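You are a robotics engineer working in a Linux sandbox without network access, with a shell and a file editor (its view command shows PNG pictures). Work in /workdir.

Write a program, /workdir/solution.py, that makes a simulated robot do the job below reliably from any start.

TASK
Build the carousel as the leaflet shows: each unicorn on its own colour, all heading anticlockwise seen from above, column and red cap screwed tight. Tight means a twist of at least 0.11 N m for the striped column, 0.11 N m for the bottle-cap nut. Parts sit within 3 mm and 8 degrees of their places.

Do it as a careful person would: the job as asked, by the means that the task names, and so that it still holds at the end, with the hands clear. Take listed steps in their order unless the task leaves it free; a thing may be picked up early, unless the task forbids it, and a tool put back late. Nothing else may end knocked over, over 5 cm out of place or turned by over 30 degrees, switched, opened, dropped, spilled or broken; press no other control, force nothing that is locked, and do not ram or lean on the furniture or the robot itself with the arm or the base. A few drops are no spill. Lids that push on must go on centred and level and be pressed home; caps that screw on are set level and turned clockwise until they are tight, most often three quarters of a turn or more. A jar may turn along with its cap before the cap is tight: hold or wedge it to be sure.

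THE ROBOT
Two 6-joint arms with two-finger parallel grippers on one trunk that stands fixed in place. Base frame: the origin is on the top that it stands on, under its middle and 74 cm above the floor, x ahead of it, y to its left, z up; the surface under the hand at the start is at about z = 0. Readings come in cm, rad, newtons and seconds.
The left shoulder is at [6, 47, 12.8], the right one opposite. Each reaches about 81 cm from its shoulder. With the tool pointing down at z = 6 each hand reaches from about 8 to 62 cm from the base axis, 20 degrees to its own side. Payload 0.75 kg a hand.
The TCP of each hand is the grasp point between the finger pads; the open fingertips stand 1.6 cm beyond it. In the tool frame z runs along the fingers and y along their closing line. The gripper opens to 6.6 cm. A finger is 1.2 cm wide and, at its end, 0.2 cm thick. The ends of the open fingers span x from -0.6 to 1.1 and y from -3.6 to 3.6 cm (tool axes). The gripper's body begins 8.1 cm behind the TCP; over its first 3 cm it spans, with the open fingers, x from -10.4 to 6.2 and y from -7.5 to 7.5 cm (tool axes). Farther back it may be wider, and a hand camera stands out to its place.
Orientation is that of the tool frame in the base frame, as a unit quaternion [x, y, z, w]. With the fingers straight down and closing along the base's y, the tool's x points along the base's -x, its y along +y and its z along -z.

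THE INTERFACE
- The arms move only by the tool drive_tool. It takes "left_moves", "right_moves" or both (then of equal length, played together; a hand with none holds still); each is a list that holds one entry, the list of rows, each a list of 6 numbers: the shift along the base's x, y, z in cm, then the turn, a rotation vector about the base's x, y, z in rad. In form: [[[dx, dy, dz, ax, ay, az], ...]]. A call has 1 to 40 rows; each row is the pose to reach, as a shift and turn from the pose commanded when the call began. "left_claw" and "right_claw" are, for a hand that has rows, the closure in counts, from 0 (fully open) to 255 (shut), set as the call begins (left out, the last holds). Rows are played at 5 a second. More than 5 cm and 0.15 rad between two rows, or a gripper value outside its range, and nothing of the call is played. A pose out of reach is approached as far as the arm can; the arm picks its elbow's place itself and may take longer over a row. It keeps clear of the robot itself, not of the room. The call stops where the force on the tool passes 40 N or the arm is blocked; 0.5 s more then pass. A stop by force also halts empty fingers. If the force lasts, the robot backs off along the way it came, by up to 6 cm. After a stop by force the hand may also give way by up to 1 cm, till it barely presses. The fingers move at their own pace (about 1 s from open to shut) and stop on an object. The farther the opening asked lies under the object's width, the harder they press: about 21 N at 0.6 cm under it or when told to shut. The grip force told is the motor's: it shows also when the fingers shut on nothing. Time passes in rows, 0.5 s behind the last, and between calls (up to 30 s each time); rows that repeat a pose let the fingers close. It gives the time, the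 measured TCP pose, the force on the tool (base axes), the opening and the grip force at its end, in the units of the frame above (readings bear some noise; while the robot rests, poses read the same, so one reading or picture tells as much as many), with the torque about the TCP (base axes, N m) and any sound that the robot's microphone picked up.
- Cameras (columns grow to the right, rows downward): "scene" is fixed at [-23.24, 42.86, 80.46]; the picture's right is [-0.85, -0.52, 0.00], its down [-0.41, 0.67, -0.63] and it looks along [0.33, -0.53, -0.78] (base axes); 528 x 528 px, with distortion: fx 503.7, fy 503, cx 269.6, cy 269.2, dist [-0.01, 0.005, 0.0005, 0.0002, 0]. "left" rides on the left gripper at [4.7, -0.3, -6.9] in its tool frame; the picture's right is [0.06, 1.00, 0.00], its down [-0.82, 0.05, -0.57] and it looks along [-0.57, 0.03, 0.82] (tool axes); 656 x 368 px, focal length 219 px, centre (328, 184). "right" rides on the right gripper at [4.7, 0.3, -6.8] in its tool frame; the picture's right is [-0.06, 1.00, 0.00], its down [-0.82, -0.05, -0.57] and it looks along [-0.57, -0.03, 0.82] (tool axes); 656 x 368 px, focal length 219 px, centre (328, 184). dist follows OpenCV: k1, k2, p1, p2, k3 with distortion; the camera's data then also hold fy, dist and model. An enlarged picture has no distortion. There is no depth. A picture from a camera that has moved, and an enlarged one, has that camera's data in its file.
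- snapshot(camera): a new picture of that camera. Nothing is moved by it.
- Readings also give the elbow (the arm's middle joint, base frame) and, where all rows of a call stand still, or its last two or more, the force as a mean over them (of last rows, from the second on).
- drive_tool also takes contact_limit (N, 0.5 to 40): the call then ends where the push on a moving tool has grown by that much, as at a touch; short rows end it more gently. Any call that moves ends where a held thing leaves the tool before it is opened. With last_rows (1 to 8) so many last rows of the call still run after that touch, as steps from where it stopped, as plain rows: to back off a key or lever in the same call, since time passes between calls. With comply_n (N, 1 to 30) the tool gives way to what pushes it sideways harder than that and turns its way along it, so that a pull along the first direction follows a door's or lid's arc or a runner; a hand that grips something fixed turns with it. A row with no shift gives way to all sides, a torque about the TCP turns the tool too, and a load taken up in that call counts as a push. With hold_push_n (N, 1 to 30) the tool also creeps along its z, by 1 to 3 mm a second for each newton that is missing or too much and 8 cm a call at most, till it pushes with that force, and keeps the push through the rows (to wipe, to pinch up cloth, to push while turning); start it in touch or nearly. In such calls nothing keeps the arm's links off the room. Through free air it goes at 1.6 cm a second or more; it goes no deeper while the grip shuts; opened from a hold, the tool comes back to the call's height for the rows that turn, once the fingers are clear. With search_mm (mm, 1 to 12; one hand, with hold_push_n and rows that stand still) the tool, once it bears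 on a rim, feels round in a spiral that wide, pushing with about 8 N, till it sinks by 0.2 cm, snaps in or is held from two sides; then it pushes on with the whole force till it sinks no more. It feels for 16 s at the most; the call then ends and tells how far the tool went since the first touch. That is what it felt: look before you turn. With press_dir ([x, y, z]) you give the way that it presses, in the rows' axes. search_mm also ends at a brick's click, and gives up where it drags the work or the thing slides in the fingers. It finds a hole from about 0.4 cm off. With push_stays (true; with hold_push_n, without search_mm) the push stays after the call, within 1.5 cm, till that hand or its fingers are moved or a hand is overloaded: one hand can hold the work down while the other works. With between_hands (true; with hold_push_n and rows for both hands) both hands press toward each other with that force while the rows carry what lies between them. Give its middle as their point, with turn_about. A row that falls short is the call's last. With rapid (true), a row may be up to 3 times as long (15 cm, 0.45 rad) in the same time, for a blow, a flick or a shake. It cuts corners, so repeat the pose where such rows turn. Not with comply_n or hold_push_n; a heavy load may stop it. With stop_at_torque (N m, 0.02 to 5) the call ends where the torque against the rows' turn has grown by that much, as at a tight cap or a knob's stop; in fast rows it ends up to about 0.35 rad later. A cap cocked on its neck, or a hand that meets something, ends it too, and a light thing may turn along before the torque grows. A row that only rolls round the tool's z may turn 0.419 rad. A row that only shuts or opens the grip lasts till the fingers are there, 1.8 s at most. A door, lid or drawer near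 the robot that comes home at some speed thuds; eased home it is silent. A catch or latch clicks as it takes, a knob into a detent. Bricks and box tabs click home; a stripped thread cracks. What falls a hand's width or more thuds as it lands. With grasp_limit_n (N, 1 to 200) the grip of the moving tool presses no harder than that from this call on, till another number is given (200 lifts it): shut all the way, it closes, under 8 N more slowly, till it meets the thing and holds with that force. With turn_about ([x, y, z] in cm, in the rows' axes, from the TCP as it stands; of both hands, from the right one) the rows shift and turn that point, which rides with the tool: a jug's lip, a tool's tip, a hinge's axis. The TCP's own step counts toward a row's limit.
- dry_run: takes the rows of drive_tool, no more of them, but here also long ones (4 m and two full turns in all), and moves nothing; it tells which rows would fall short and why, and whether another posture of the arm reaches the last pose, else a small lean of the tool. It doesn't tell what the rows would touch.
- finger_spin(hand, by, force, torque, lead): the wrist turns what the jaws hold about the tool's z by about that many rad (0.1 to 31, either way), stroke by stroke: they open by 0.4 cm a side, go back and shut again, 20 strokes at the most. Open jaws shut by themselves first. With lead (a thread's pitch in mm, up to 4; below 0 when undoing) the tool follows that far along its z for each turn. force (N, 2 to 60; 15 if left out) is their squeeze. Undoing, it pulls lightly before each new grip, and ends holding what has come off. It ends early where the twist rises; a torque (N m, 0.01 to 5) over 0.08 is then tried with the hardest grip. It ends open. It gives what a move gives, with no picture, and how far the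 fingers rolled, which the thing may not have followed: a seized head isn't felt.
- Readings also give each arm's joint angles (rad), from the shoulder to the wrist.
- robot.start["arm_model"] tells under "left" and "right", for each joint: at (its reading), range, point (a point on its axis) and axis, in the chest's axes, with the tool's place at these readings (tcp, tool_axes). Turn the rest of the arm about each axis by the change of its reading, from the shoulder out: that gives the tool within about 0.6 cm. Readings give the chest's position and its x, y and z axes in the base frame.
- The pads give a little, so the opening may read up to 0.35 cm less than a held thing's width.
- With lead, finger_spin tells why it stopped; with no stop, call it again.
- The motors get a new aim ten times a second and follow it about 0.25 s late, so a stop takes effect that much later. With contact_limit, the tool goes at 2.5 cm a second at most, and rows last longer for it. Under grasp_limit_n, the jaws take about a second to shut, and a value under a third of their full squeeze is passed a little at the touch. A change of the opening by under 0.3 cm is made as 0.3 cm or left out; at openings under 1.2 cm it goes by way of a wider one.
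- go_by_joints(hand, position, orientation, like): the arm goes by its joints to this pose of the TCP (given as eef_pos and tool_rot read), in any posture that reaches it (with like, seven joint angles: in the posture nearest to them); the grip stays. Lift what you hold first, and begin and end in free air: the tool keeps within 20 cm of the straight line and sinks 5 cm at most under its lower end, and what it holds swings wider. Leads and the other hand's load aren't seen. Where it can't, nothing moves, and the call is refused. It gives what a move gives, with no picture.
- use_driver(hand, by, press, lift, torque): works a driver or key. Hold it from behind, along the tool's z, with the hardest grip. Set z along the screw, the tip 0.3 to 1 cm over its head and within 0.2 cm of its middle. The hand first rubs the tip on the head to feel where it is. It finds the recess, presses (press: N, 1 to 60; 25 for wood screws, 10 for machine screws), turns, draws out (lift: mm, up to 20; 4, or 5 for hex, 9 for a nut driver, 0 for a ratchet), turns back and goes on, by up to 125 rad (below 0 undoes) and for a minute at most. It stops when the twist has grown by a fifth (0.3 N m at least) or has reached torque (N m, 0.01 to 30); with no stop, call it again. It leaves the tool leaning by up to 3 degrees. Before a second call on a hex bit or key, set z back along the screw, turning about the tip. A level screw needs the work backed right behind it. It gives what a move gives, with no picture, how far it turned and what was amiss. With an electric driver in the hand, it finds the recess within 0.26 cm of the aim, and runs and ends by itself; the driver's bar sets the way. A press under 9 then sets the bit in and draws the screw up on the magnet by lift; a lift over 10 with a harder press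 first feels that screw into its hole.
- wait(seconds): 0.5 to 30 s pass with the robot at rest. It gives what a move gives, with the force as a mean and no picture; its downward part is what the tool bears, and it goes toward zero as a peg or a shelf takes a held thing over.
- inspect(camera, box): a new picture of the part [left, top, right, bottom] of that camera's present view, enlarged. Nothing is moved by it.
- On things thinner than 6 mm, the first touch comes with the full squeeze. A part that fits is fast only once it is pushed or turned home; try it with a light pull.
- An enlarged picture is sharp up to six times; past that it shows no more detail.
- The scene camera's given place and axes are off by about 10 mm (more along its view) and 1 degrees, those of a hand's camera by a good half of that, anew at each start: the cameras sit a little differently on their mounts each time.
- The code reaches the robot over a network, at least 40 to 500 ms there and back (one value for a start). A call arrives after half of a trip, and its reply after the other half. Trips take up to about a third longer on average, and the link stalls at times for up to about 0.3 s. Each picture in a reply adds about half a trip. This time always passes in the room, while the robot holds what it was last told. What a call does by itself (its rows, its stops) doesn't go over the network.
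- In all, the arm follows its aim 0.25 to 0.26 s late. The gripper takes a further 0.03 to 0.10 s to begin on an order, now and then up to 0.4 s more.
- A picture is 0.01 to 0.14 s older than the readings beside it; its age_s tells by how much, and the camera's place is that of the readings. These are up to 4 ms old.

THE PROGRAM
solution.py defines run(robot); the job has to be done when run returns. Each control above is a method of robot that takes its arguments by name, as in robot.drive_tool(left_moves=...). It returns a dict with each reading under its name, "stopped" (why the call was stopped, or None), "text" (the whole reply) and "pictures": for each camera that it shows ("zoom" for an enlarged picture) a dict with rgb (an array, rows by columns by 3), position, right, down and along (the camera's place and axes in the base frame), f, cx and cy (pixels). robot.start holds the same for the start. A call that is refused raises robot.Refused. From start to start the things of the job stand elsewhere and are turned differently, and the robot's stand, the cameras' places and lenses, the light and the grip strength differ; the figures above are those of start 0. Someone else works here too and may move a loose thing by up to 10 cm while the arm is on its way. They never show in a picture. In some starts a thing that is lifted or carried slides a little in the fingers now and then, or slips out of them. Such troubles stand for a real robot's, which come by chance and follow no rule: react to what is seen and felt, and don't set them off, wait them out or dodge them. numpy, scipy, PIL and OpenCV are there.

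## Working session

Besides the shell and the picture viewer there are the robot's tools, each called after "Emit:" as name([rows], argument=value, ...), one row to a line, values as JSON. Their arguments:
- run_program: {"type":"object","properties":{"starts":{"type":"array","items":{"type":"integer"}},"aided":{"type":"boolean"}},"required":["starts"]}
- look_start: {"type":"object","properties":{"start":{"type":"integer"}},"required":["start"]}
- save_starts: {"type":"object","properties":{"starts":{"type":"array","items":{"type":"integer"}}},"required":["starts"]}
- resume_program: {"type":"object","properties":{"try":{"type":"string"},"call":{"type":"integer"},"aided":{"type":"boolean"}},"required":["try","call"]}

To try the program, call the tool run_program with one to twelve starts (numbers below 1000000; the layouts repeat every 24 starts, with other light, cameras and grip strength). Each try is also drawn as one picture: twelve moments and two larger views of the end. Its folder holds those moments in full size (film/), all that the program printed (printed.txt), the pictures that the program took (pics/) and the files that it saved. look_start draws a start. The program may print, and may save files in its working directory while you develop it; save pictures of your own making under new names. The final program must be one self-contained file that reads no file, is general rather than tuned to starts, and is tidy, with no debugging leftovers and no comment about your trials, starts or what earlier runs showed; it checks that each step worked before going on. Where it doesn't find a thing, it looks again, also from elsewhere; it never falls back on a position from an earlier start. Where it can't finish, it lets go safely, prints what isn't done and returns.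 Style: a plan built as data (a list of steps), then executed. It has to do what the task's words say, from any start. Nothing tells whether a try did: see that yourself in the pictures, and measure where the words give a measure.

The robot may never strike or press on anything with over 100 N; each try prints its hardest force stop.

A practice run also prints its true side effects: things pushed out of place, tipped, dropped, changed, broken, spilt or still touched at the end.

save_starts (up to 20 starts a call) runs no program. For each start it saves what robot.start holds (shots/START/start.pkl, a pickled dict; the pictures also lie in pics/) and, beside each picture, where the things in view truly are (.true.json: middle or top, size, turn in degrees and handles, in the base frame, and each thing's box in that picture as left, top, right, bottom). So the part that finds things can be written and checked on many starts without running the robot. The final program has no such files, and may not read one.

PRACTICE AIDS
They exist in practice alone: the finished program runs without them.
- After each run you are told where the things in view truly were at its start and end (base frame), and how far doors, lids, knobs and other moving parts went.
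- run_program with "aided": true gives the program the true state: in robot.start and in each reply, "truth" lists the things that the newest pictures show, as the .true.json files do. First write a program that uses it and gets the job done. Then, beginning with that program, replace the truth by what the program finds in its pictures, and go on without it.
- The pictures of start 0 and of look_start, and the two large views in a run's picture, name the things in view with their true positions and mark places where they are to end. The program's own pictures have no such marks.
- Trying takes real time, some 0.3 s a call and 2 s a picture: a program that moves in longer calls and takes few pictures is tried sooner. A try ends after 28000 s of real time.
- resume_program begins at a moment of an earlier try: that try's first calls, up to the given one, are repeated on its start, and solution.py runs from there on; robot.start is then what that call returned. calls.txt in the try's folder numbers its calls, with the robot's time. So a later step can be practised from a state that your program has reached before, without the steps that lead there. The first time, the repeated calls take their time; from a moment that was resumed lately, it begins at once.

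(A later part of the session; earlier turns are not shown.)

View /workdir/w/a.png

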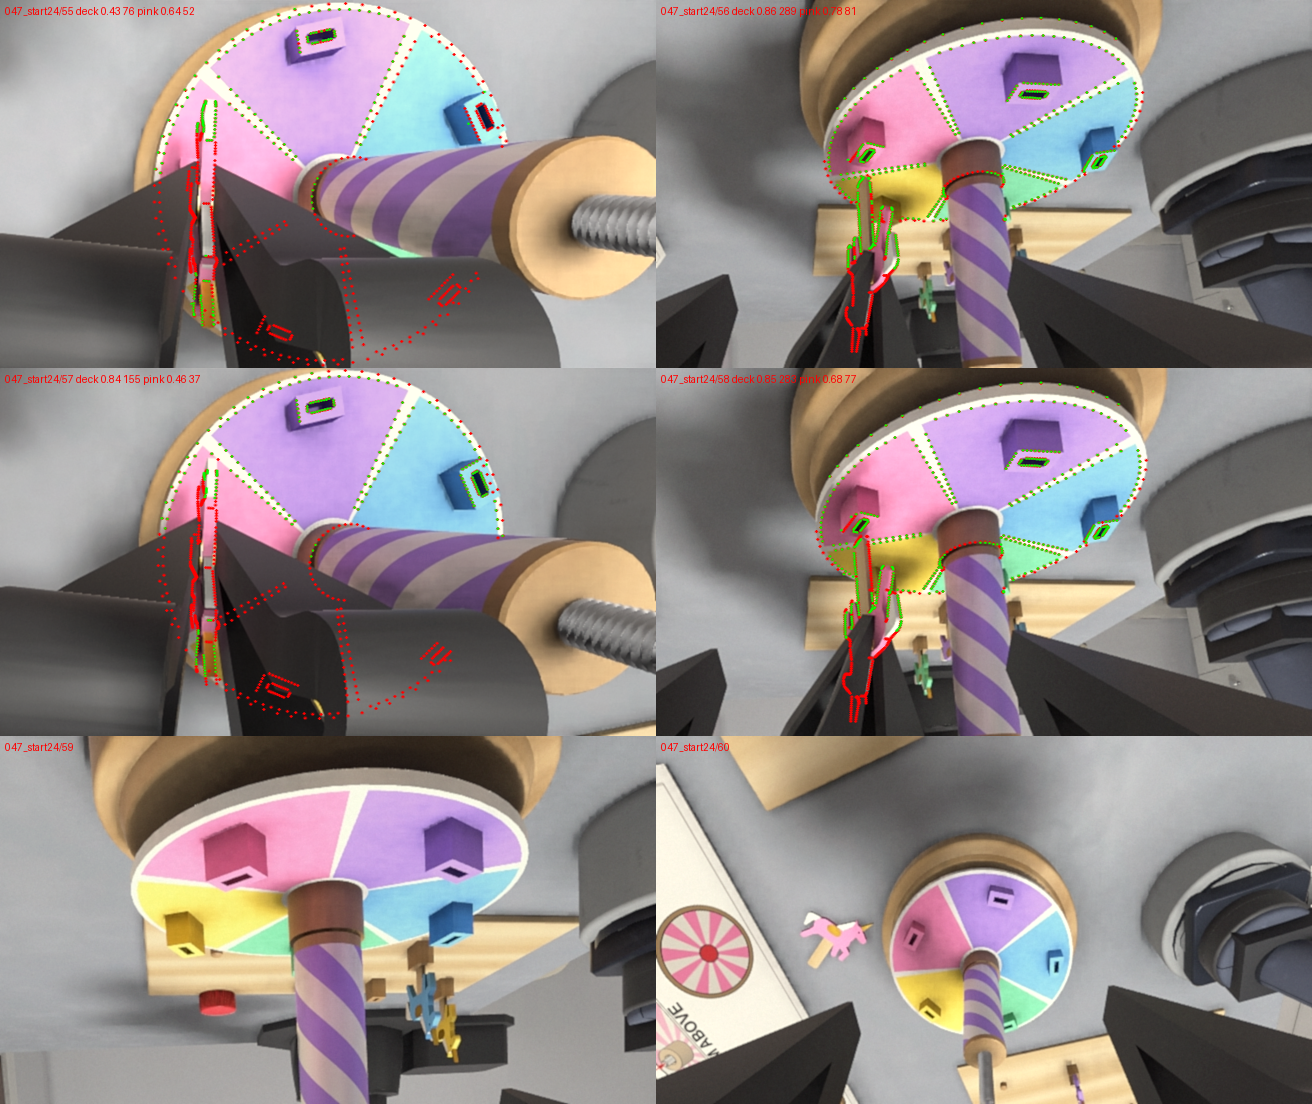

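```bash
cd /workdir/w; grep -B8 -m1 "does not sit" ../runs/047_start29/log.txt | cut -c1-220; grep -B3 -A3 -m1 "column is nowhere" ../runs/047_start31/log.txt | cut -c1-200; grep -B8 -A22 -m1 "fingers missed" ../runs/047_start31/log.txt | cut -c1-200;  grep -B3 -A22 -m1 "no hand can" ../runs/047_start26/log.txt | grep -v clears_itself | cut -c1-200; grep -B5 -A6 -m1 "canopy is not where" ../runs/047_start34/log.txt | cut -c1-200; grep -h "check_seat.*unicorn" ../runs/047_*/log.txt | grep -o "sh [0-9.]*" | sort | uniq -c | tr '\n' ' '
```

```text
748 c326 register True 1x[#77 sh 0.81 sup 182 d [0.39, 0.09, 0.11] [0.7, -0.6, -1.3]]
748 c326 measure 1x[#76,77 sh 0.63 sup 132 d [0.01, 0.0, 0.01] [-0.1, 0.2, 0.0]] off [0.05, 0.06, 1.72] [0.1, -0.2, -0.2]
751 c327 settle n1 [0.05, 0.03, 0.07] [-0.0, 0.2, 0.1]
751 c327 line_up 
756 c328 press_to True to -0.29 at 0.35 F [1.4, -14.4, 3.5] M [0.37, 0.14, 0.07] open 0.22
756 c328 insert [-0.03, -0.06, 0.35] [-0.2, 0.1, -0.3] F [1.4, -14.4, 3.5] M [0.37, 0.14, 0.07] open 0.22
770 c332 watch [8.4, -8.5, 16.5] [0.51, 0.56, -0.65]
770 c333 register True 1x[#78 sh 0.92 sup 196 d [0.09, -0.52, -0.47] [-0.1, -0.1, 0.1]]
770 c333 check_seat FAILED the blue unicorn does not sit in its place 4x[#78 sh 0.43 sup 62 d [-0.03, 0.03, -0.05] [1.9, -0.8, -1.6]]
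154 c64 search canopy 4 [0.87, 0.99] [22.84, -20.37, 0.27] yaw -0.0 tilt [-0.3, -0.1] 
154 c64 search column 4 [0.27, 0.88] [24.2, 19.69, 0.77] yaw 0.0 tilt [0.1, 0.1] 
170 c70 search column 7 [0.26, 0.86] [24.5, 20.16, 0.82] yaw -0.0 tilt [-0.7, 0.8] 
170 c70 PRINT Trouble: the column is nowhere to be seen.
170 c70 == recover
236 c93 search deck 4 [0.0, 0.0] None 
236 c93 search deck 4 [0.96, 0.88] [2.71, -29.26, 0.3] yaw -57.6 tilt [0.4, -4.4] 
1054 c421 register True 1x[#108 sh 0.72 sup 178 d [-0.15, 0.32, 0.58] [0.6, 0.1, 2.5]]
1054 c421 check_seat canopy 1x[#108 sh 0.67 sup 126 d [-0.01, 0.01, 0.02] [-0.1, 0.9, -0.0]] [19.48, -0.31, 13.27] yaw 67.1 tilt [-0.2, 0.2] TRUE [18.1, -0.1, 15.6] 155.0 0 base TRUE [18.1, -0.2, 3.8]
1054 c421 == cap on the stud
1054 c422 choose 3.8 left cap
1060 c424 refit cap 1x[#109 sh 0.99 sup 57 d [0.14, 0.5, 0.11] [-1.6, -4.6, 0.2]]
1065 c426 settle n1 [0.11, -0.12, 0.19] [-0.2, -0.3, -0.1]
1065 c427 refit cap 1x[#110 sh 0.95 sup 62 d [-0.02, -0.04, -0.16] [-1.0, -0.0, -0.1]]
1068 c428 settle n1 [0.09, -0.04, 0.01] [-0.1, -0.1, -0.0]
1070 c429 take FAILED the fingers missed the cap 
1070 c429 PRINT Trouble: the fingers missed the cap.
1070 c429 == recover
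1083 c436 search canopy 1 [0.76, 0.31] [19.32, -0.02, 13.2] yaw -0.0 tilt [0.4, -0.3] 
1088 c438 search cap 1 [0.72, 0.75] [20.28, 43.33, 0.55] yaw 0.0 tilt [-2.2, -1.3] 
1088 c439 clears_itself NO [20.5, 43.2, 2.5] [0.04, 0.02, -1.0]
1088 c440 clears_itself NO [20.4, 43.1, 2.5] [0.04, 0.02, -1.0]
1088 c441 clears_itself NO [20.5, 43.4, 2.5] [0.04, 0.02, -1.0]
1088 c442 choose 3.5 left cap
1094 c444 refit cap 1x[#113 sh 0.96 sup 58 d [0.09, -0.21, 0.03] [0.2, -4.7, -0.1]]
1099 c446 settle n1 [0.09, -0.08, 0.21] [-0.2, -0.2, 0.2]
1099 c447 refit cap 1x[#114 sh 0.89 sup 62 d [0.02, -0.01, -0.2] [-0.8, 3.3, -0.0]]
1109 c453 settle n6 [-0.03, 0.07, 0.8] [-0.1, -0.0, -0.1] q [0.32, -0.51, 2.76, -0.07, 0.88, 0.36]
1109 c453 take FAILED the left hand does not get to its place 
1109 c453 PRINT Trouble: the left hand does not get to its place.
1109 c453 == recover
1121 c459 search canopy 1 [0.73, 0.5] [19.35, -0.01, 13.24] yaw -0.0 tilt [-0.2, 0.2] 
1127 c461 search cap 1 [0.74, 0.75] [20.16, 43.33, 0.36] yaw 0.0 tilt [-1.5, -1.2] 
1127 c462 clears_itself NO [20.3, 43.1, 2.3] [0.03, 0.02, -1.0]
1127 c463 clears_itself NO [20.4, 43.1, 2.3] [0.03, 0.02, -1.0]
1127 c464 clears_itself NO [20.4, 43.4, 2.3] [0.03, 0.02, -1.0]
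1127 c465 clears_itself NO [20.1, 43.3, 2.4] [-0.16, -0.16, -0.97]
1127 c466 choose 2.8 left cap
817 c377 choose -9.0 None None
817 c377 PRINT Trouble: no hand can get at the cap.
817 c377 == recover
829 c382 search canopy 1 [0.79, 0.19] [19.82, -0.11, 13.25] yaw -0.0 tilt [-0.2, 0.2] 
833 c384 search cap 1 [0.0, 0.0] None 
837 c386 search cap 2 [0.78, 0.59] [8.18, 33.89, 0.57] yaw -0.0 tilt [1.9, -2.4] 
837 c401 choose 0.8 left cap
846 c403 refit cap 1x[#87 sh 0.88 sup 64 d [0.37, -0.53, -0.44] [-2.6, 0.3, 0.1]]
852 c406 settle n2 [0.11, 0.08, 0.05] [-0.0, 0.0, 0.2]
852 c407 refit cap 1x[#88 sh 0.89 sup 66 d [0.07, -0.03, -0.01] [-0.2, -1.8, 0.0]]
858 c358 watch [19.8, -10.8, 15.4] [0.19, 0.54, -0.82]
858 c359 register True 1x[#89 sh 0.80 sup 196 d [-0.32, -0.01, -0.11] [-0.2, -0.7, 1.4]]
858 c359 check_seat pink unicorn 1x[#89 sh 0.83 sup 50 d [-0.0, 0.01, 0.06] [-0.0, -0.8, -0.2]] [23.11, 2.43, 4.74] yaw 169.8 tilt [-0.2, 0.0] TRUE [22.8, 2.8, 8.3] 170.0 1 base TRUE [21.9, -2.6, 3.8]
858 c359 == canopy on the column
858 c360 choose 4.2 right canopy
862 c362 refit FAILED the canopy is not where it was 7x[#90 sh 0.06 sup 9 d [-0.01, 0.12, -0.01] [0.1, 0.2, 0.0]]
862 c362 take FAILED the canopy is not where it was 
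862 c362 PRINT Trouble: the canopy is not where it was.
862 c362 == recover
873 c368 search deck 1 [0.83, 0.42] [22.1, -3.1, 4.33] yaw 79.8 tilt [-0.0, 0.1] 
877 c370 search canopy 1 [0.87, 0.81] [19.55, -19.49, 0.68] yaw 0.0 tilt [-0.1, -0.4] 
877 c371 choose 4.2 right canopy
      1 sh 0.01       1 sh 0.43       1 sh 0.58       2 sh 0.72       5 sh 0.73       4 sh 0.74       1 sh 0.76       6 sh 0.78       3 sh 0.79       4 sh 0.80       5 sh 0.81       3 sh 0.82       3 sh 0.83       1 sh 0.84       6 sh 0.85       2 sh 0.86       2 sh 0.87       3 sh 0.88       1 sh 0.90       1 sh 0.91       1 sh 0.92 
```

```bash
cd /workdir/s; wc -l *.py; cat mk.sh; cat a_geo.py b_vis.py
```

```text
    96 a_geo.py
   241 b_vis.py
   328 c_parts.py
   366 d_arm.py
   187 dev.py
   252 e_cell.py
   441 f_job.py
    43 g_plan.py
     1 res.py
  1955 total
#!/bin/sh
cd /workdir/s; cat [a-z]_*.py "$@" > ../solution.py; python3 -m py_compile ../solution.py
"""Builds the unicorn carousel: spacer, deck, column, five unicorns, canopy and cap. Lengths are in cm."""
import copy
from contextlib import suppress
from functools import cache

import cv2
import numpy as np
from numpy.linalg import inv
from scipy.optimize import least_squares
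from scipy.spatial.transform import Rotation


class Trouble(Exception):
    """A step did not go as it should."""


# ---------------------------------------------------------------- geometry

UP = np.array([0., 0., 1.])


def norm(v):
    return np.linalg.norm(v, axis=-1)


def unit(v):
    v = np.asarray(v, float)
    return v / np.maximum(norm(v), 1e-9)[..., None]


def ramp(x, a, b):
    return np.clip((x - a) / (b - a), 0, 1)


def wrap(angle):
    return (angle + np.pi) % (2 * np.pi) - np.pi


def pose(place=(0, 0, 0), turn=(0, 0, 0)):
    """A 4 x 4 pose from a place and a rotation vector or matrix."""
    T, turn = np.eye(4), np.array(turn, float)
    T[:3, :3] = turn if turn.ndim == 2 else cv2.Rodrigues(turn)[0]
    T[:3, 3] = place
    return T


def moved(T, X):
    return np.asarray(X, float) @ T[:3, :3].T + T[:3, 3]


def rotvec(T):
    return Rotation.from_matrix(T[:3, :3]).as_rotvec()


def gap_to(A, B):
    """The shift and the turn that lead from pose A to pose B."""
    return np.r_[B[:3, 3] - A[:3, 3], rotvec(B @ inv(A))]


def shifted(T, by):
    return pose(by) @ T


def raised(T, height):
    return shifted(T, height * UP)


def between(A, B, share):
    gap = gap_to(A, B) * share
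    return pose(A[:3, 3] + gap[:3], pose(turn=gap[3:])[:3, :3] @ A[:3, :3])


def yawed(degrees, place=(0, 0, 0)):
    return pose(place, np.radians(degrees) * UP)


def yaw_of(T):
    return np.degrees(np.arctan2(T[1, 0] - T[0, 1], T[0, 0] + T[1, 1]))


def tilt_of(T):
    return np.degrees(np.arccos(np.clip(T[2, 2], -1, 1)))


def hand_pose(place, yaw, pitch=0):
    """Fingers down, the camera looking toward yaw, and the fingertips swung that way by pitch (degrees)."""
    return yawed(yaw, place) @ pose(turn=(0, np.radians(180 - pitch), 0))


def ring(n, start=0, end=2 * np.pi):
    a = start + (end - start) * (np.arange(n) + .5) / n
    return np.c_[np.cos(a), np.sin(a), 0 * a]


def bearing(degrees):
    return yawed(degrees)[:3, 0]


# ---------------------------------------------------------------- pictures

# Middle and half width of the hue (degrees), least and most saturation there, and its fall for each degree more.
PAINTS = {'wood': (39, 15, .26, .56, .014), 'yellow': (54, 12, .47, 1, .014), 'gold': (36, 3, .7, 1, 0),
          'green': (132, 22, .24, 1, 0), 'blue': (202, 14, .26, 1, 0), 'purple': (285, 23, .21, 1, 0),
          'pink': (337, 17, .2, .56, 0), 'red': (3, 9, .56, 1, 0), 'ribs': (2, 12, .25, 1, 0), 'horn': (39, 10, .66, 1, 0)}


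def likeness(rgb, paints):
    """How well colours fit any of the named paints, from 0 to 1. A leading '!' asks for none of them."""
    if paints == 'any':
        return np.ones(rgb.shape[:-1], np.float32)
    hsv = cv2.cvtColor(np.ascontiguousarray(rgb, np.float32).reshape(-1, 1, 3), cv2.COLOR_RGB2HSV)
    h, s, v = np.moveaxis(hsv.reshape(rgb.shape), -1, 0)
    best = np.zeros_like(h)
    for name in paints.lstrip('!').split():
        if name == 'grey':
            match = ramp(s, .32, .18)
        elif name == 'white':
            match = ramp(s, .32, .18) * ramp(v, 50, 80)
        elif name == 'lit':
            match = ramp(v, 55, 75)
        elif name == 'black':
            match = ramp(v, 135, 95) * ramp(s * v, 45, 25)
        else:
            hue, half, least, most, fall = PAINTS[name]
            off = (h - hue + 180) % 360 - 180
            match = (ramp(np.abs(off), half + 5, half) * ramp(v, 12, 28)
                     * ramp(s + fall * off, least - .08, least + .02) * ramp(s + fall * off, most + .1, most))
        best = np.maximum(best, match)
    return 1 - best if paints[0] == '!' else best


class View:
    """A picture, its camera's pose, and a mask of what is covered in it."""

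    def __init__(self, picture):
        self.image = picture['rgb'].astype(np.float32)
        self.focal, self.centre = picture['f'], np.array([picture['cx'], picture['cy']]) - .5
        axes = Rotation.from_matrix(np.c_[picture['right'], picture['down'], picture['along']])
        self.T = pose(picture['position'], axes.as_matrix())
        self.covered = np.zeros(self.image.shape[:2], np.uint8)
        self.maps = {}

    def moved(self, T):
        other = copy.copy(self)
        other.T, other.covered = T @ self.T, self.covered.copy()
        return other

    def halved(self):
        if 'half' not in self.maps:
            self.maps['half'] = cv2.pyrDown(self.image), {}
        other = copy.copy(self)
        (other.image, other.maps), other.covered = self.maps['half'], self.covered[::2, ::2]
        other.focal, other.centre = self.focal / 2, self.centre / 2
        return other

    def eye(self, T):
        """The camera's place in the frame T."""
        return moved(inv(T), self.T[:3, 3])

    def project(self, X):
        d = moved(inv(self.T), X)
        return self.centre + self.focal * d[..., :2] / np.maximum(d[..., 2:], .02)

    def cover(self, points):
        """Masks the convex body that these points span."""
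        points = points[moved(inv(self.T), points)[:, 2] > .3]
        if len(points) > 2:
            hull = cv2.convexHull(np.round(self.project(points)).clip(-30000, 30000).astype(np.int32))
            cv2.fillConvexPoly(self.covered, hull, 1)
            cv2.polylines(self.covered, [hull], True, 1, 5)

    def pixels(self, uv):
        height, width = self.covered.shape
        return (uv[..., 1] + .5).clip(0, height - 1).astype(int), (uv[..., 0] + .5).clip(0, width - 1).astype(int)

    def sees(self, uv, margin=2):
        inside = (uv > margin) & (uv < np.array(self.covered.shape[::-1]) - 1 - margin)
        return inside[..., 0] & inside[..., 1] & (self.covered[self.pixels(uv)] == 0)

    def sample(self, uv):
        return cv2.remap(self.image, uv.astype(np.float32), None, cv2.INTER_CUBIC,
                         borderMode=cv2.BORDER_REPLICATE).clip(0, 255)

    def paint(self, paints, spread=0):
        """The likeness of each pixel to these paints, at its best within so many pixels."""
        if (paints, spread) not in self.maps:
            if spread:
                found = cv2.dilate(cv2.blur(self.paint(paints), (2, 2)), np.ones((2 * spread + 1,) * 2, np.uint8))
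            elif paints[0] == '!':
                found = 1 - self.paint(paints[1:])
            elif paints == 'hole':
                value = cv2.GaussianBlur(self.image.max(2), (0, 0), .6)
                around = cv2.morphologyEx(value, cv2.MORPH_CLOSE, np.ones((int(self.focal / 9) | 1,) * 2, np.uint8))
                found = ramp(value / (around + 1), .8, .5)
            else:
                found = likeness(self.image, paints)
            self.maps[paints, spread] = found
        return self.maps[paints, spread]


class Edge:
    """Points of an outline, the step from each to the next, the way out of it, and the paints on its two sides."""

    def __init__(self, X, along, out, inside='any', outside='any', shown=True, weight=1., darker=0):
        self.X, self.along, self.out = X, np.broadcast_to(along, X.shape), np.broadcast_to(out, X.shape)
        self.kind = inside, outside, weight, darker
        self.shown = np.ones(len(X), bool) & shown

    def moved(self, T):
        return Edge(moved(T, self.X), self.along @ T[:3, :3].T, self.out @ T[:3, :3].T, *self.kind[:2], self.shown, *self.kind[2:])

    def facing(self, eye, sign=1, least=0.):
        self.shown &= sign * (unit(eye - self.X) * self.out).sum(1) > least
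        return self


def merged(edges):
    """The shown points of these edges, as one edge of each kind."""
    return [Edge(*(np.concatenate([getattr(edge, name)[edge.shown] for edge in edges if edge.kind == kind])
                   for name in ('X', 'along', 'out')), *kind[:2], True, *kind[2:])
            for kind in dict.fromkeys(edge.kind for edge in edges)]


def circle(radius, z, n, *paints, arc=(0, 2 * np.pi), **more):
    u = ring(n, *arc)
    return Edge(u * radius + z * UP, np.cross(UP, u) * radius * (arc[1] - arc[0]) / n, u, *paints, **more)


def line(a, b, n, out, *paints, **more):
    a, b = np.asarray(a, float), np.asarray(b, float)
    return Edge(a + np.outer((np.arange(n) + .5) / n, b - a), (b - a) / n, np.asarray(out, float), *paints, **more)


def flanks(radius, low, high, eye, n, *paints, **more):
    """The two sides of an upright cylinder, as the eye sees them."""
    distance = max(norm(eye[:2]), 1e-6)
    spread = np.arccos(min(radius / distance, 1))
    ways = [bearing(np.degrees(np.arctan2(eye[1], eye[0]) + sign * spread)) for sign in (-1, 1)]
    return [line(u * radius + low * UP, u * radius + high * UP, n, u, *paints, shown=distance > 1.3 * radius, **more)
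            for u in ways]


def rounded_rim(radius, z, rounding, eye, n, *paints, **more):
    """The upper rim of a cylinder with a rounded edge, where it is a silhouette."""
    u = ring(n)
    core = u * (radius - rounding) + (z - rounding) * UP
    outward, upward = ((eye - core) * u).sum(1), eye[2] - core[:, 2]
    slope = np.arctan2(upward, outward) - np.arccos(np.minimum(rounding / np.hypot(outward, upward), 1))
    normal = u * np.cos(slope)[:, None] + np.outer(np.sin(slope), UP)
    return Edge(core + rounding * normal, np.cross(UP, u) * radius * 2 * np.pi / n, normal, *paints,
                shown=(slope > 0) & (slope < np.pi / 2), **more)


def find_edges(view, edges, T, reach):
    """Seeks the picture's edge across each outline point, up to reach pixels away.

    Gives the points, their finds, normals and weights, and the weight of all that was sought."""
    across = np.arange(-int(reach) - 4, int(reach) + 4.1, .5)
    found, sought = [(np.zeros((0, 3)), np.zeros((0, 2)), np.zeros((0, 2)), np.zeros(0))], 0.
    for edge in merged(edges):
        inside, outside, weight, darker = edge.kind
        uv = view.project(moved(T, edge.X))
        use = view.sees(uv, 3)
        if not use.any():
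            continue
        X, uv = edge.X[use], uv[use]
        tangent = view.project(moved(T, X + .1 * edge.along[use])) - uv
        weight, tangent = weight * np.minimum(norm(tangent) / .3, 1), unit(tangent)
        normal = tangent[:, ::-1] * [1, -1]
        normal[((view.project(moved(T, X + .01 * edge.out[use])) - uv) * normal).sum(1) < 0] *= -1
        spots = uv[:, None] + across[:, None] * normal[:, None]
        profile = sum(view.sample(spots + k * tangent[:, None]) for k in (-1, 0, 1)) / 3
        change = np.roll(profile, -2, 1) - np.roll(profile, 2, 1)
        light = change.mean(2)
        strength = np.sqrt(light ** 2 + 2 * ((change - light[..., None]) ** 2).sum(2))
        score = np.sqrt(ramp(strength / (profile.mean(2) + 30), .03, .25))
        score *= np.roll(likeness(profile, inside), 4, 1) * np.roll(likeness(profile, outside), -4, 1)
        score *= (strength >= np.roll(strength, 1, 1)) & (strength >= np.roll(strength, -1, 1))
        score *= (darker * light >= 0) & (np.abs(across) <= reach) & view.sees(spots)
        row, best = np.arange(len(X)), np.argmax(score * np.exp(-.7 * (across / reach) ** 2), 1).clip(1, len(across) - 2)
        before, peak, after = (strength[row, best + k] for k in (-1, 0, 1))
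        offset = across[best] + np.clip(.25 * (before - after) / np.minimum(before - 2 * peak + after, -1e-3), -.25, .25)
        good = score[row, best] > .2
        sought += weight.sum()
        found.append((X[good], (uv + offset[:, None] * normal)[good], normal[good], (weight * score[row, best])[good]))
    return [np.concatenate(column) for column in zip(*found)], sought


class Fit:
    """The pose within reach of a guess that puts an outline on the pictures' edges.

    slack is the spread of the guess along and about its own axes (cm, rad). share tells how much of the visible
    outline lies on edges, and support how much outline that is."""

    def __init__(self, views, outline, guess, slack, reach=.6):
        prior = np.diag(1 / np.r_[np.broadcast_to(slack[0], 3), np.broadcast_to(slack[1], 3)] ** 2)
        T, rounds_left = guess, 2
        while rounds_left:
            finds, widest = [], 0
            for view in views:
                edges = outline(view.eye(T))
                pixels = reach * view.focal / np.median(norm(np.concatenate([edge.X for edge in edges]) - view.eye(T)))
                widest = max(widest, pixels)
                while pixels > 9:
                    view, pixels = view.halved(), pixels / 2
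                finds.append((view, max(pixels, 2.5), *find_edges(view, edges, T, max(pixels, 2.5))))
            for turn in range(4):
                off = inv(guess) @ T
                H, b, self.support = prior.copy(), -prior @ np.r_[off[:3, 3], rotvec(off)], 0.
                for view, pixels, (X, uv, normal, weight), _ in finds:
                    seen, scale = inv(view.T) @ T, max(.5, pixels / (1 + 1.3 * turn))
                    d = moved(seen, X)
                    miss = ((uv - view.project(moved(T, X))) * normal).sum(1)
                    G = np.c_[normal, -(normal * d[:, :2]).sum(1) / d[:, 2]] * (view.focal / d[:, 2:]) @ seen[:3, :3]
                    J = np.c_[G, np.cross(X, G)]
                    w = weight / (1 + (miss / scale) ** 2) ** 2 / (2 * scale) ** 2
                    H += J.T @ (J * w[:, None])
                    b += J.T @ (w * miss)
                    self.support += weight[np.abs(miss) < 1.2].sum()
                step = np.linalg.solve(H, b)
                T = T @ pose(step[:3], step[3:])
            rounds_left -= widest < 4
            reach *= .6
        self.T, self.spread = T, np.sqrt(np.diag(np.linalg.inv(H)))
        self.sought = sum(find[3] for find in finds)
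        self.share = self.support / max(self.sought, 1)
        self.merit = self.support * self.share


def best_fit(views, outline, guesses, slack, reach, enough):
    """The fit from the first guess that is good enough, or else the best. A later guess has to be clearly better."""
    fits = []
    for guess in guesses:
        fits.append(Fit(views, outline, guess, slack, reach))
        if fits[-1].share > enough:
            break
    return max(fits, key=lambda fit: fit.merit * (1.15 if fit is fits[0] else 1))
```

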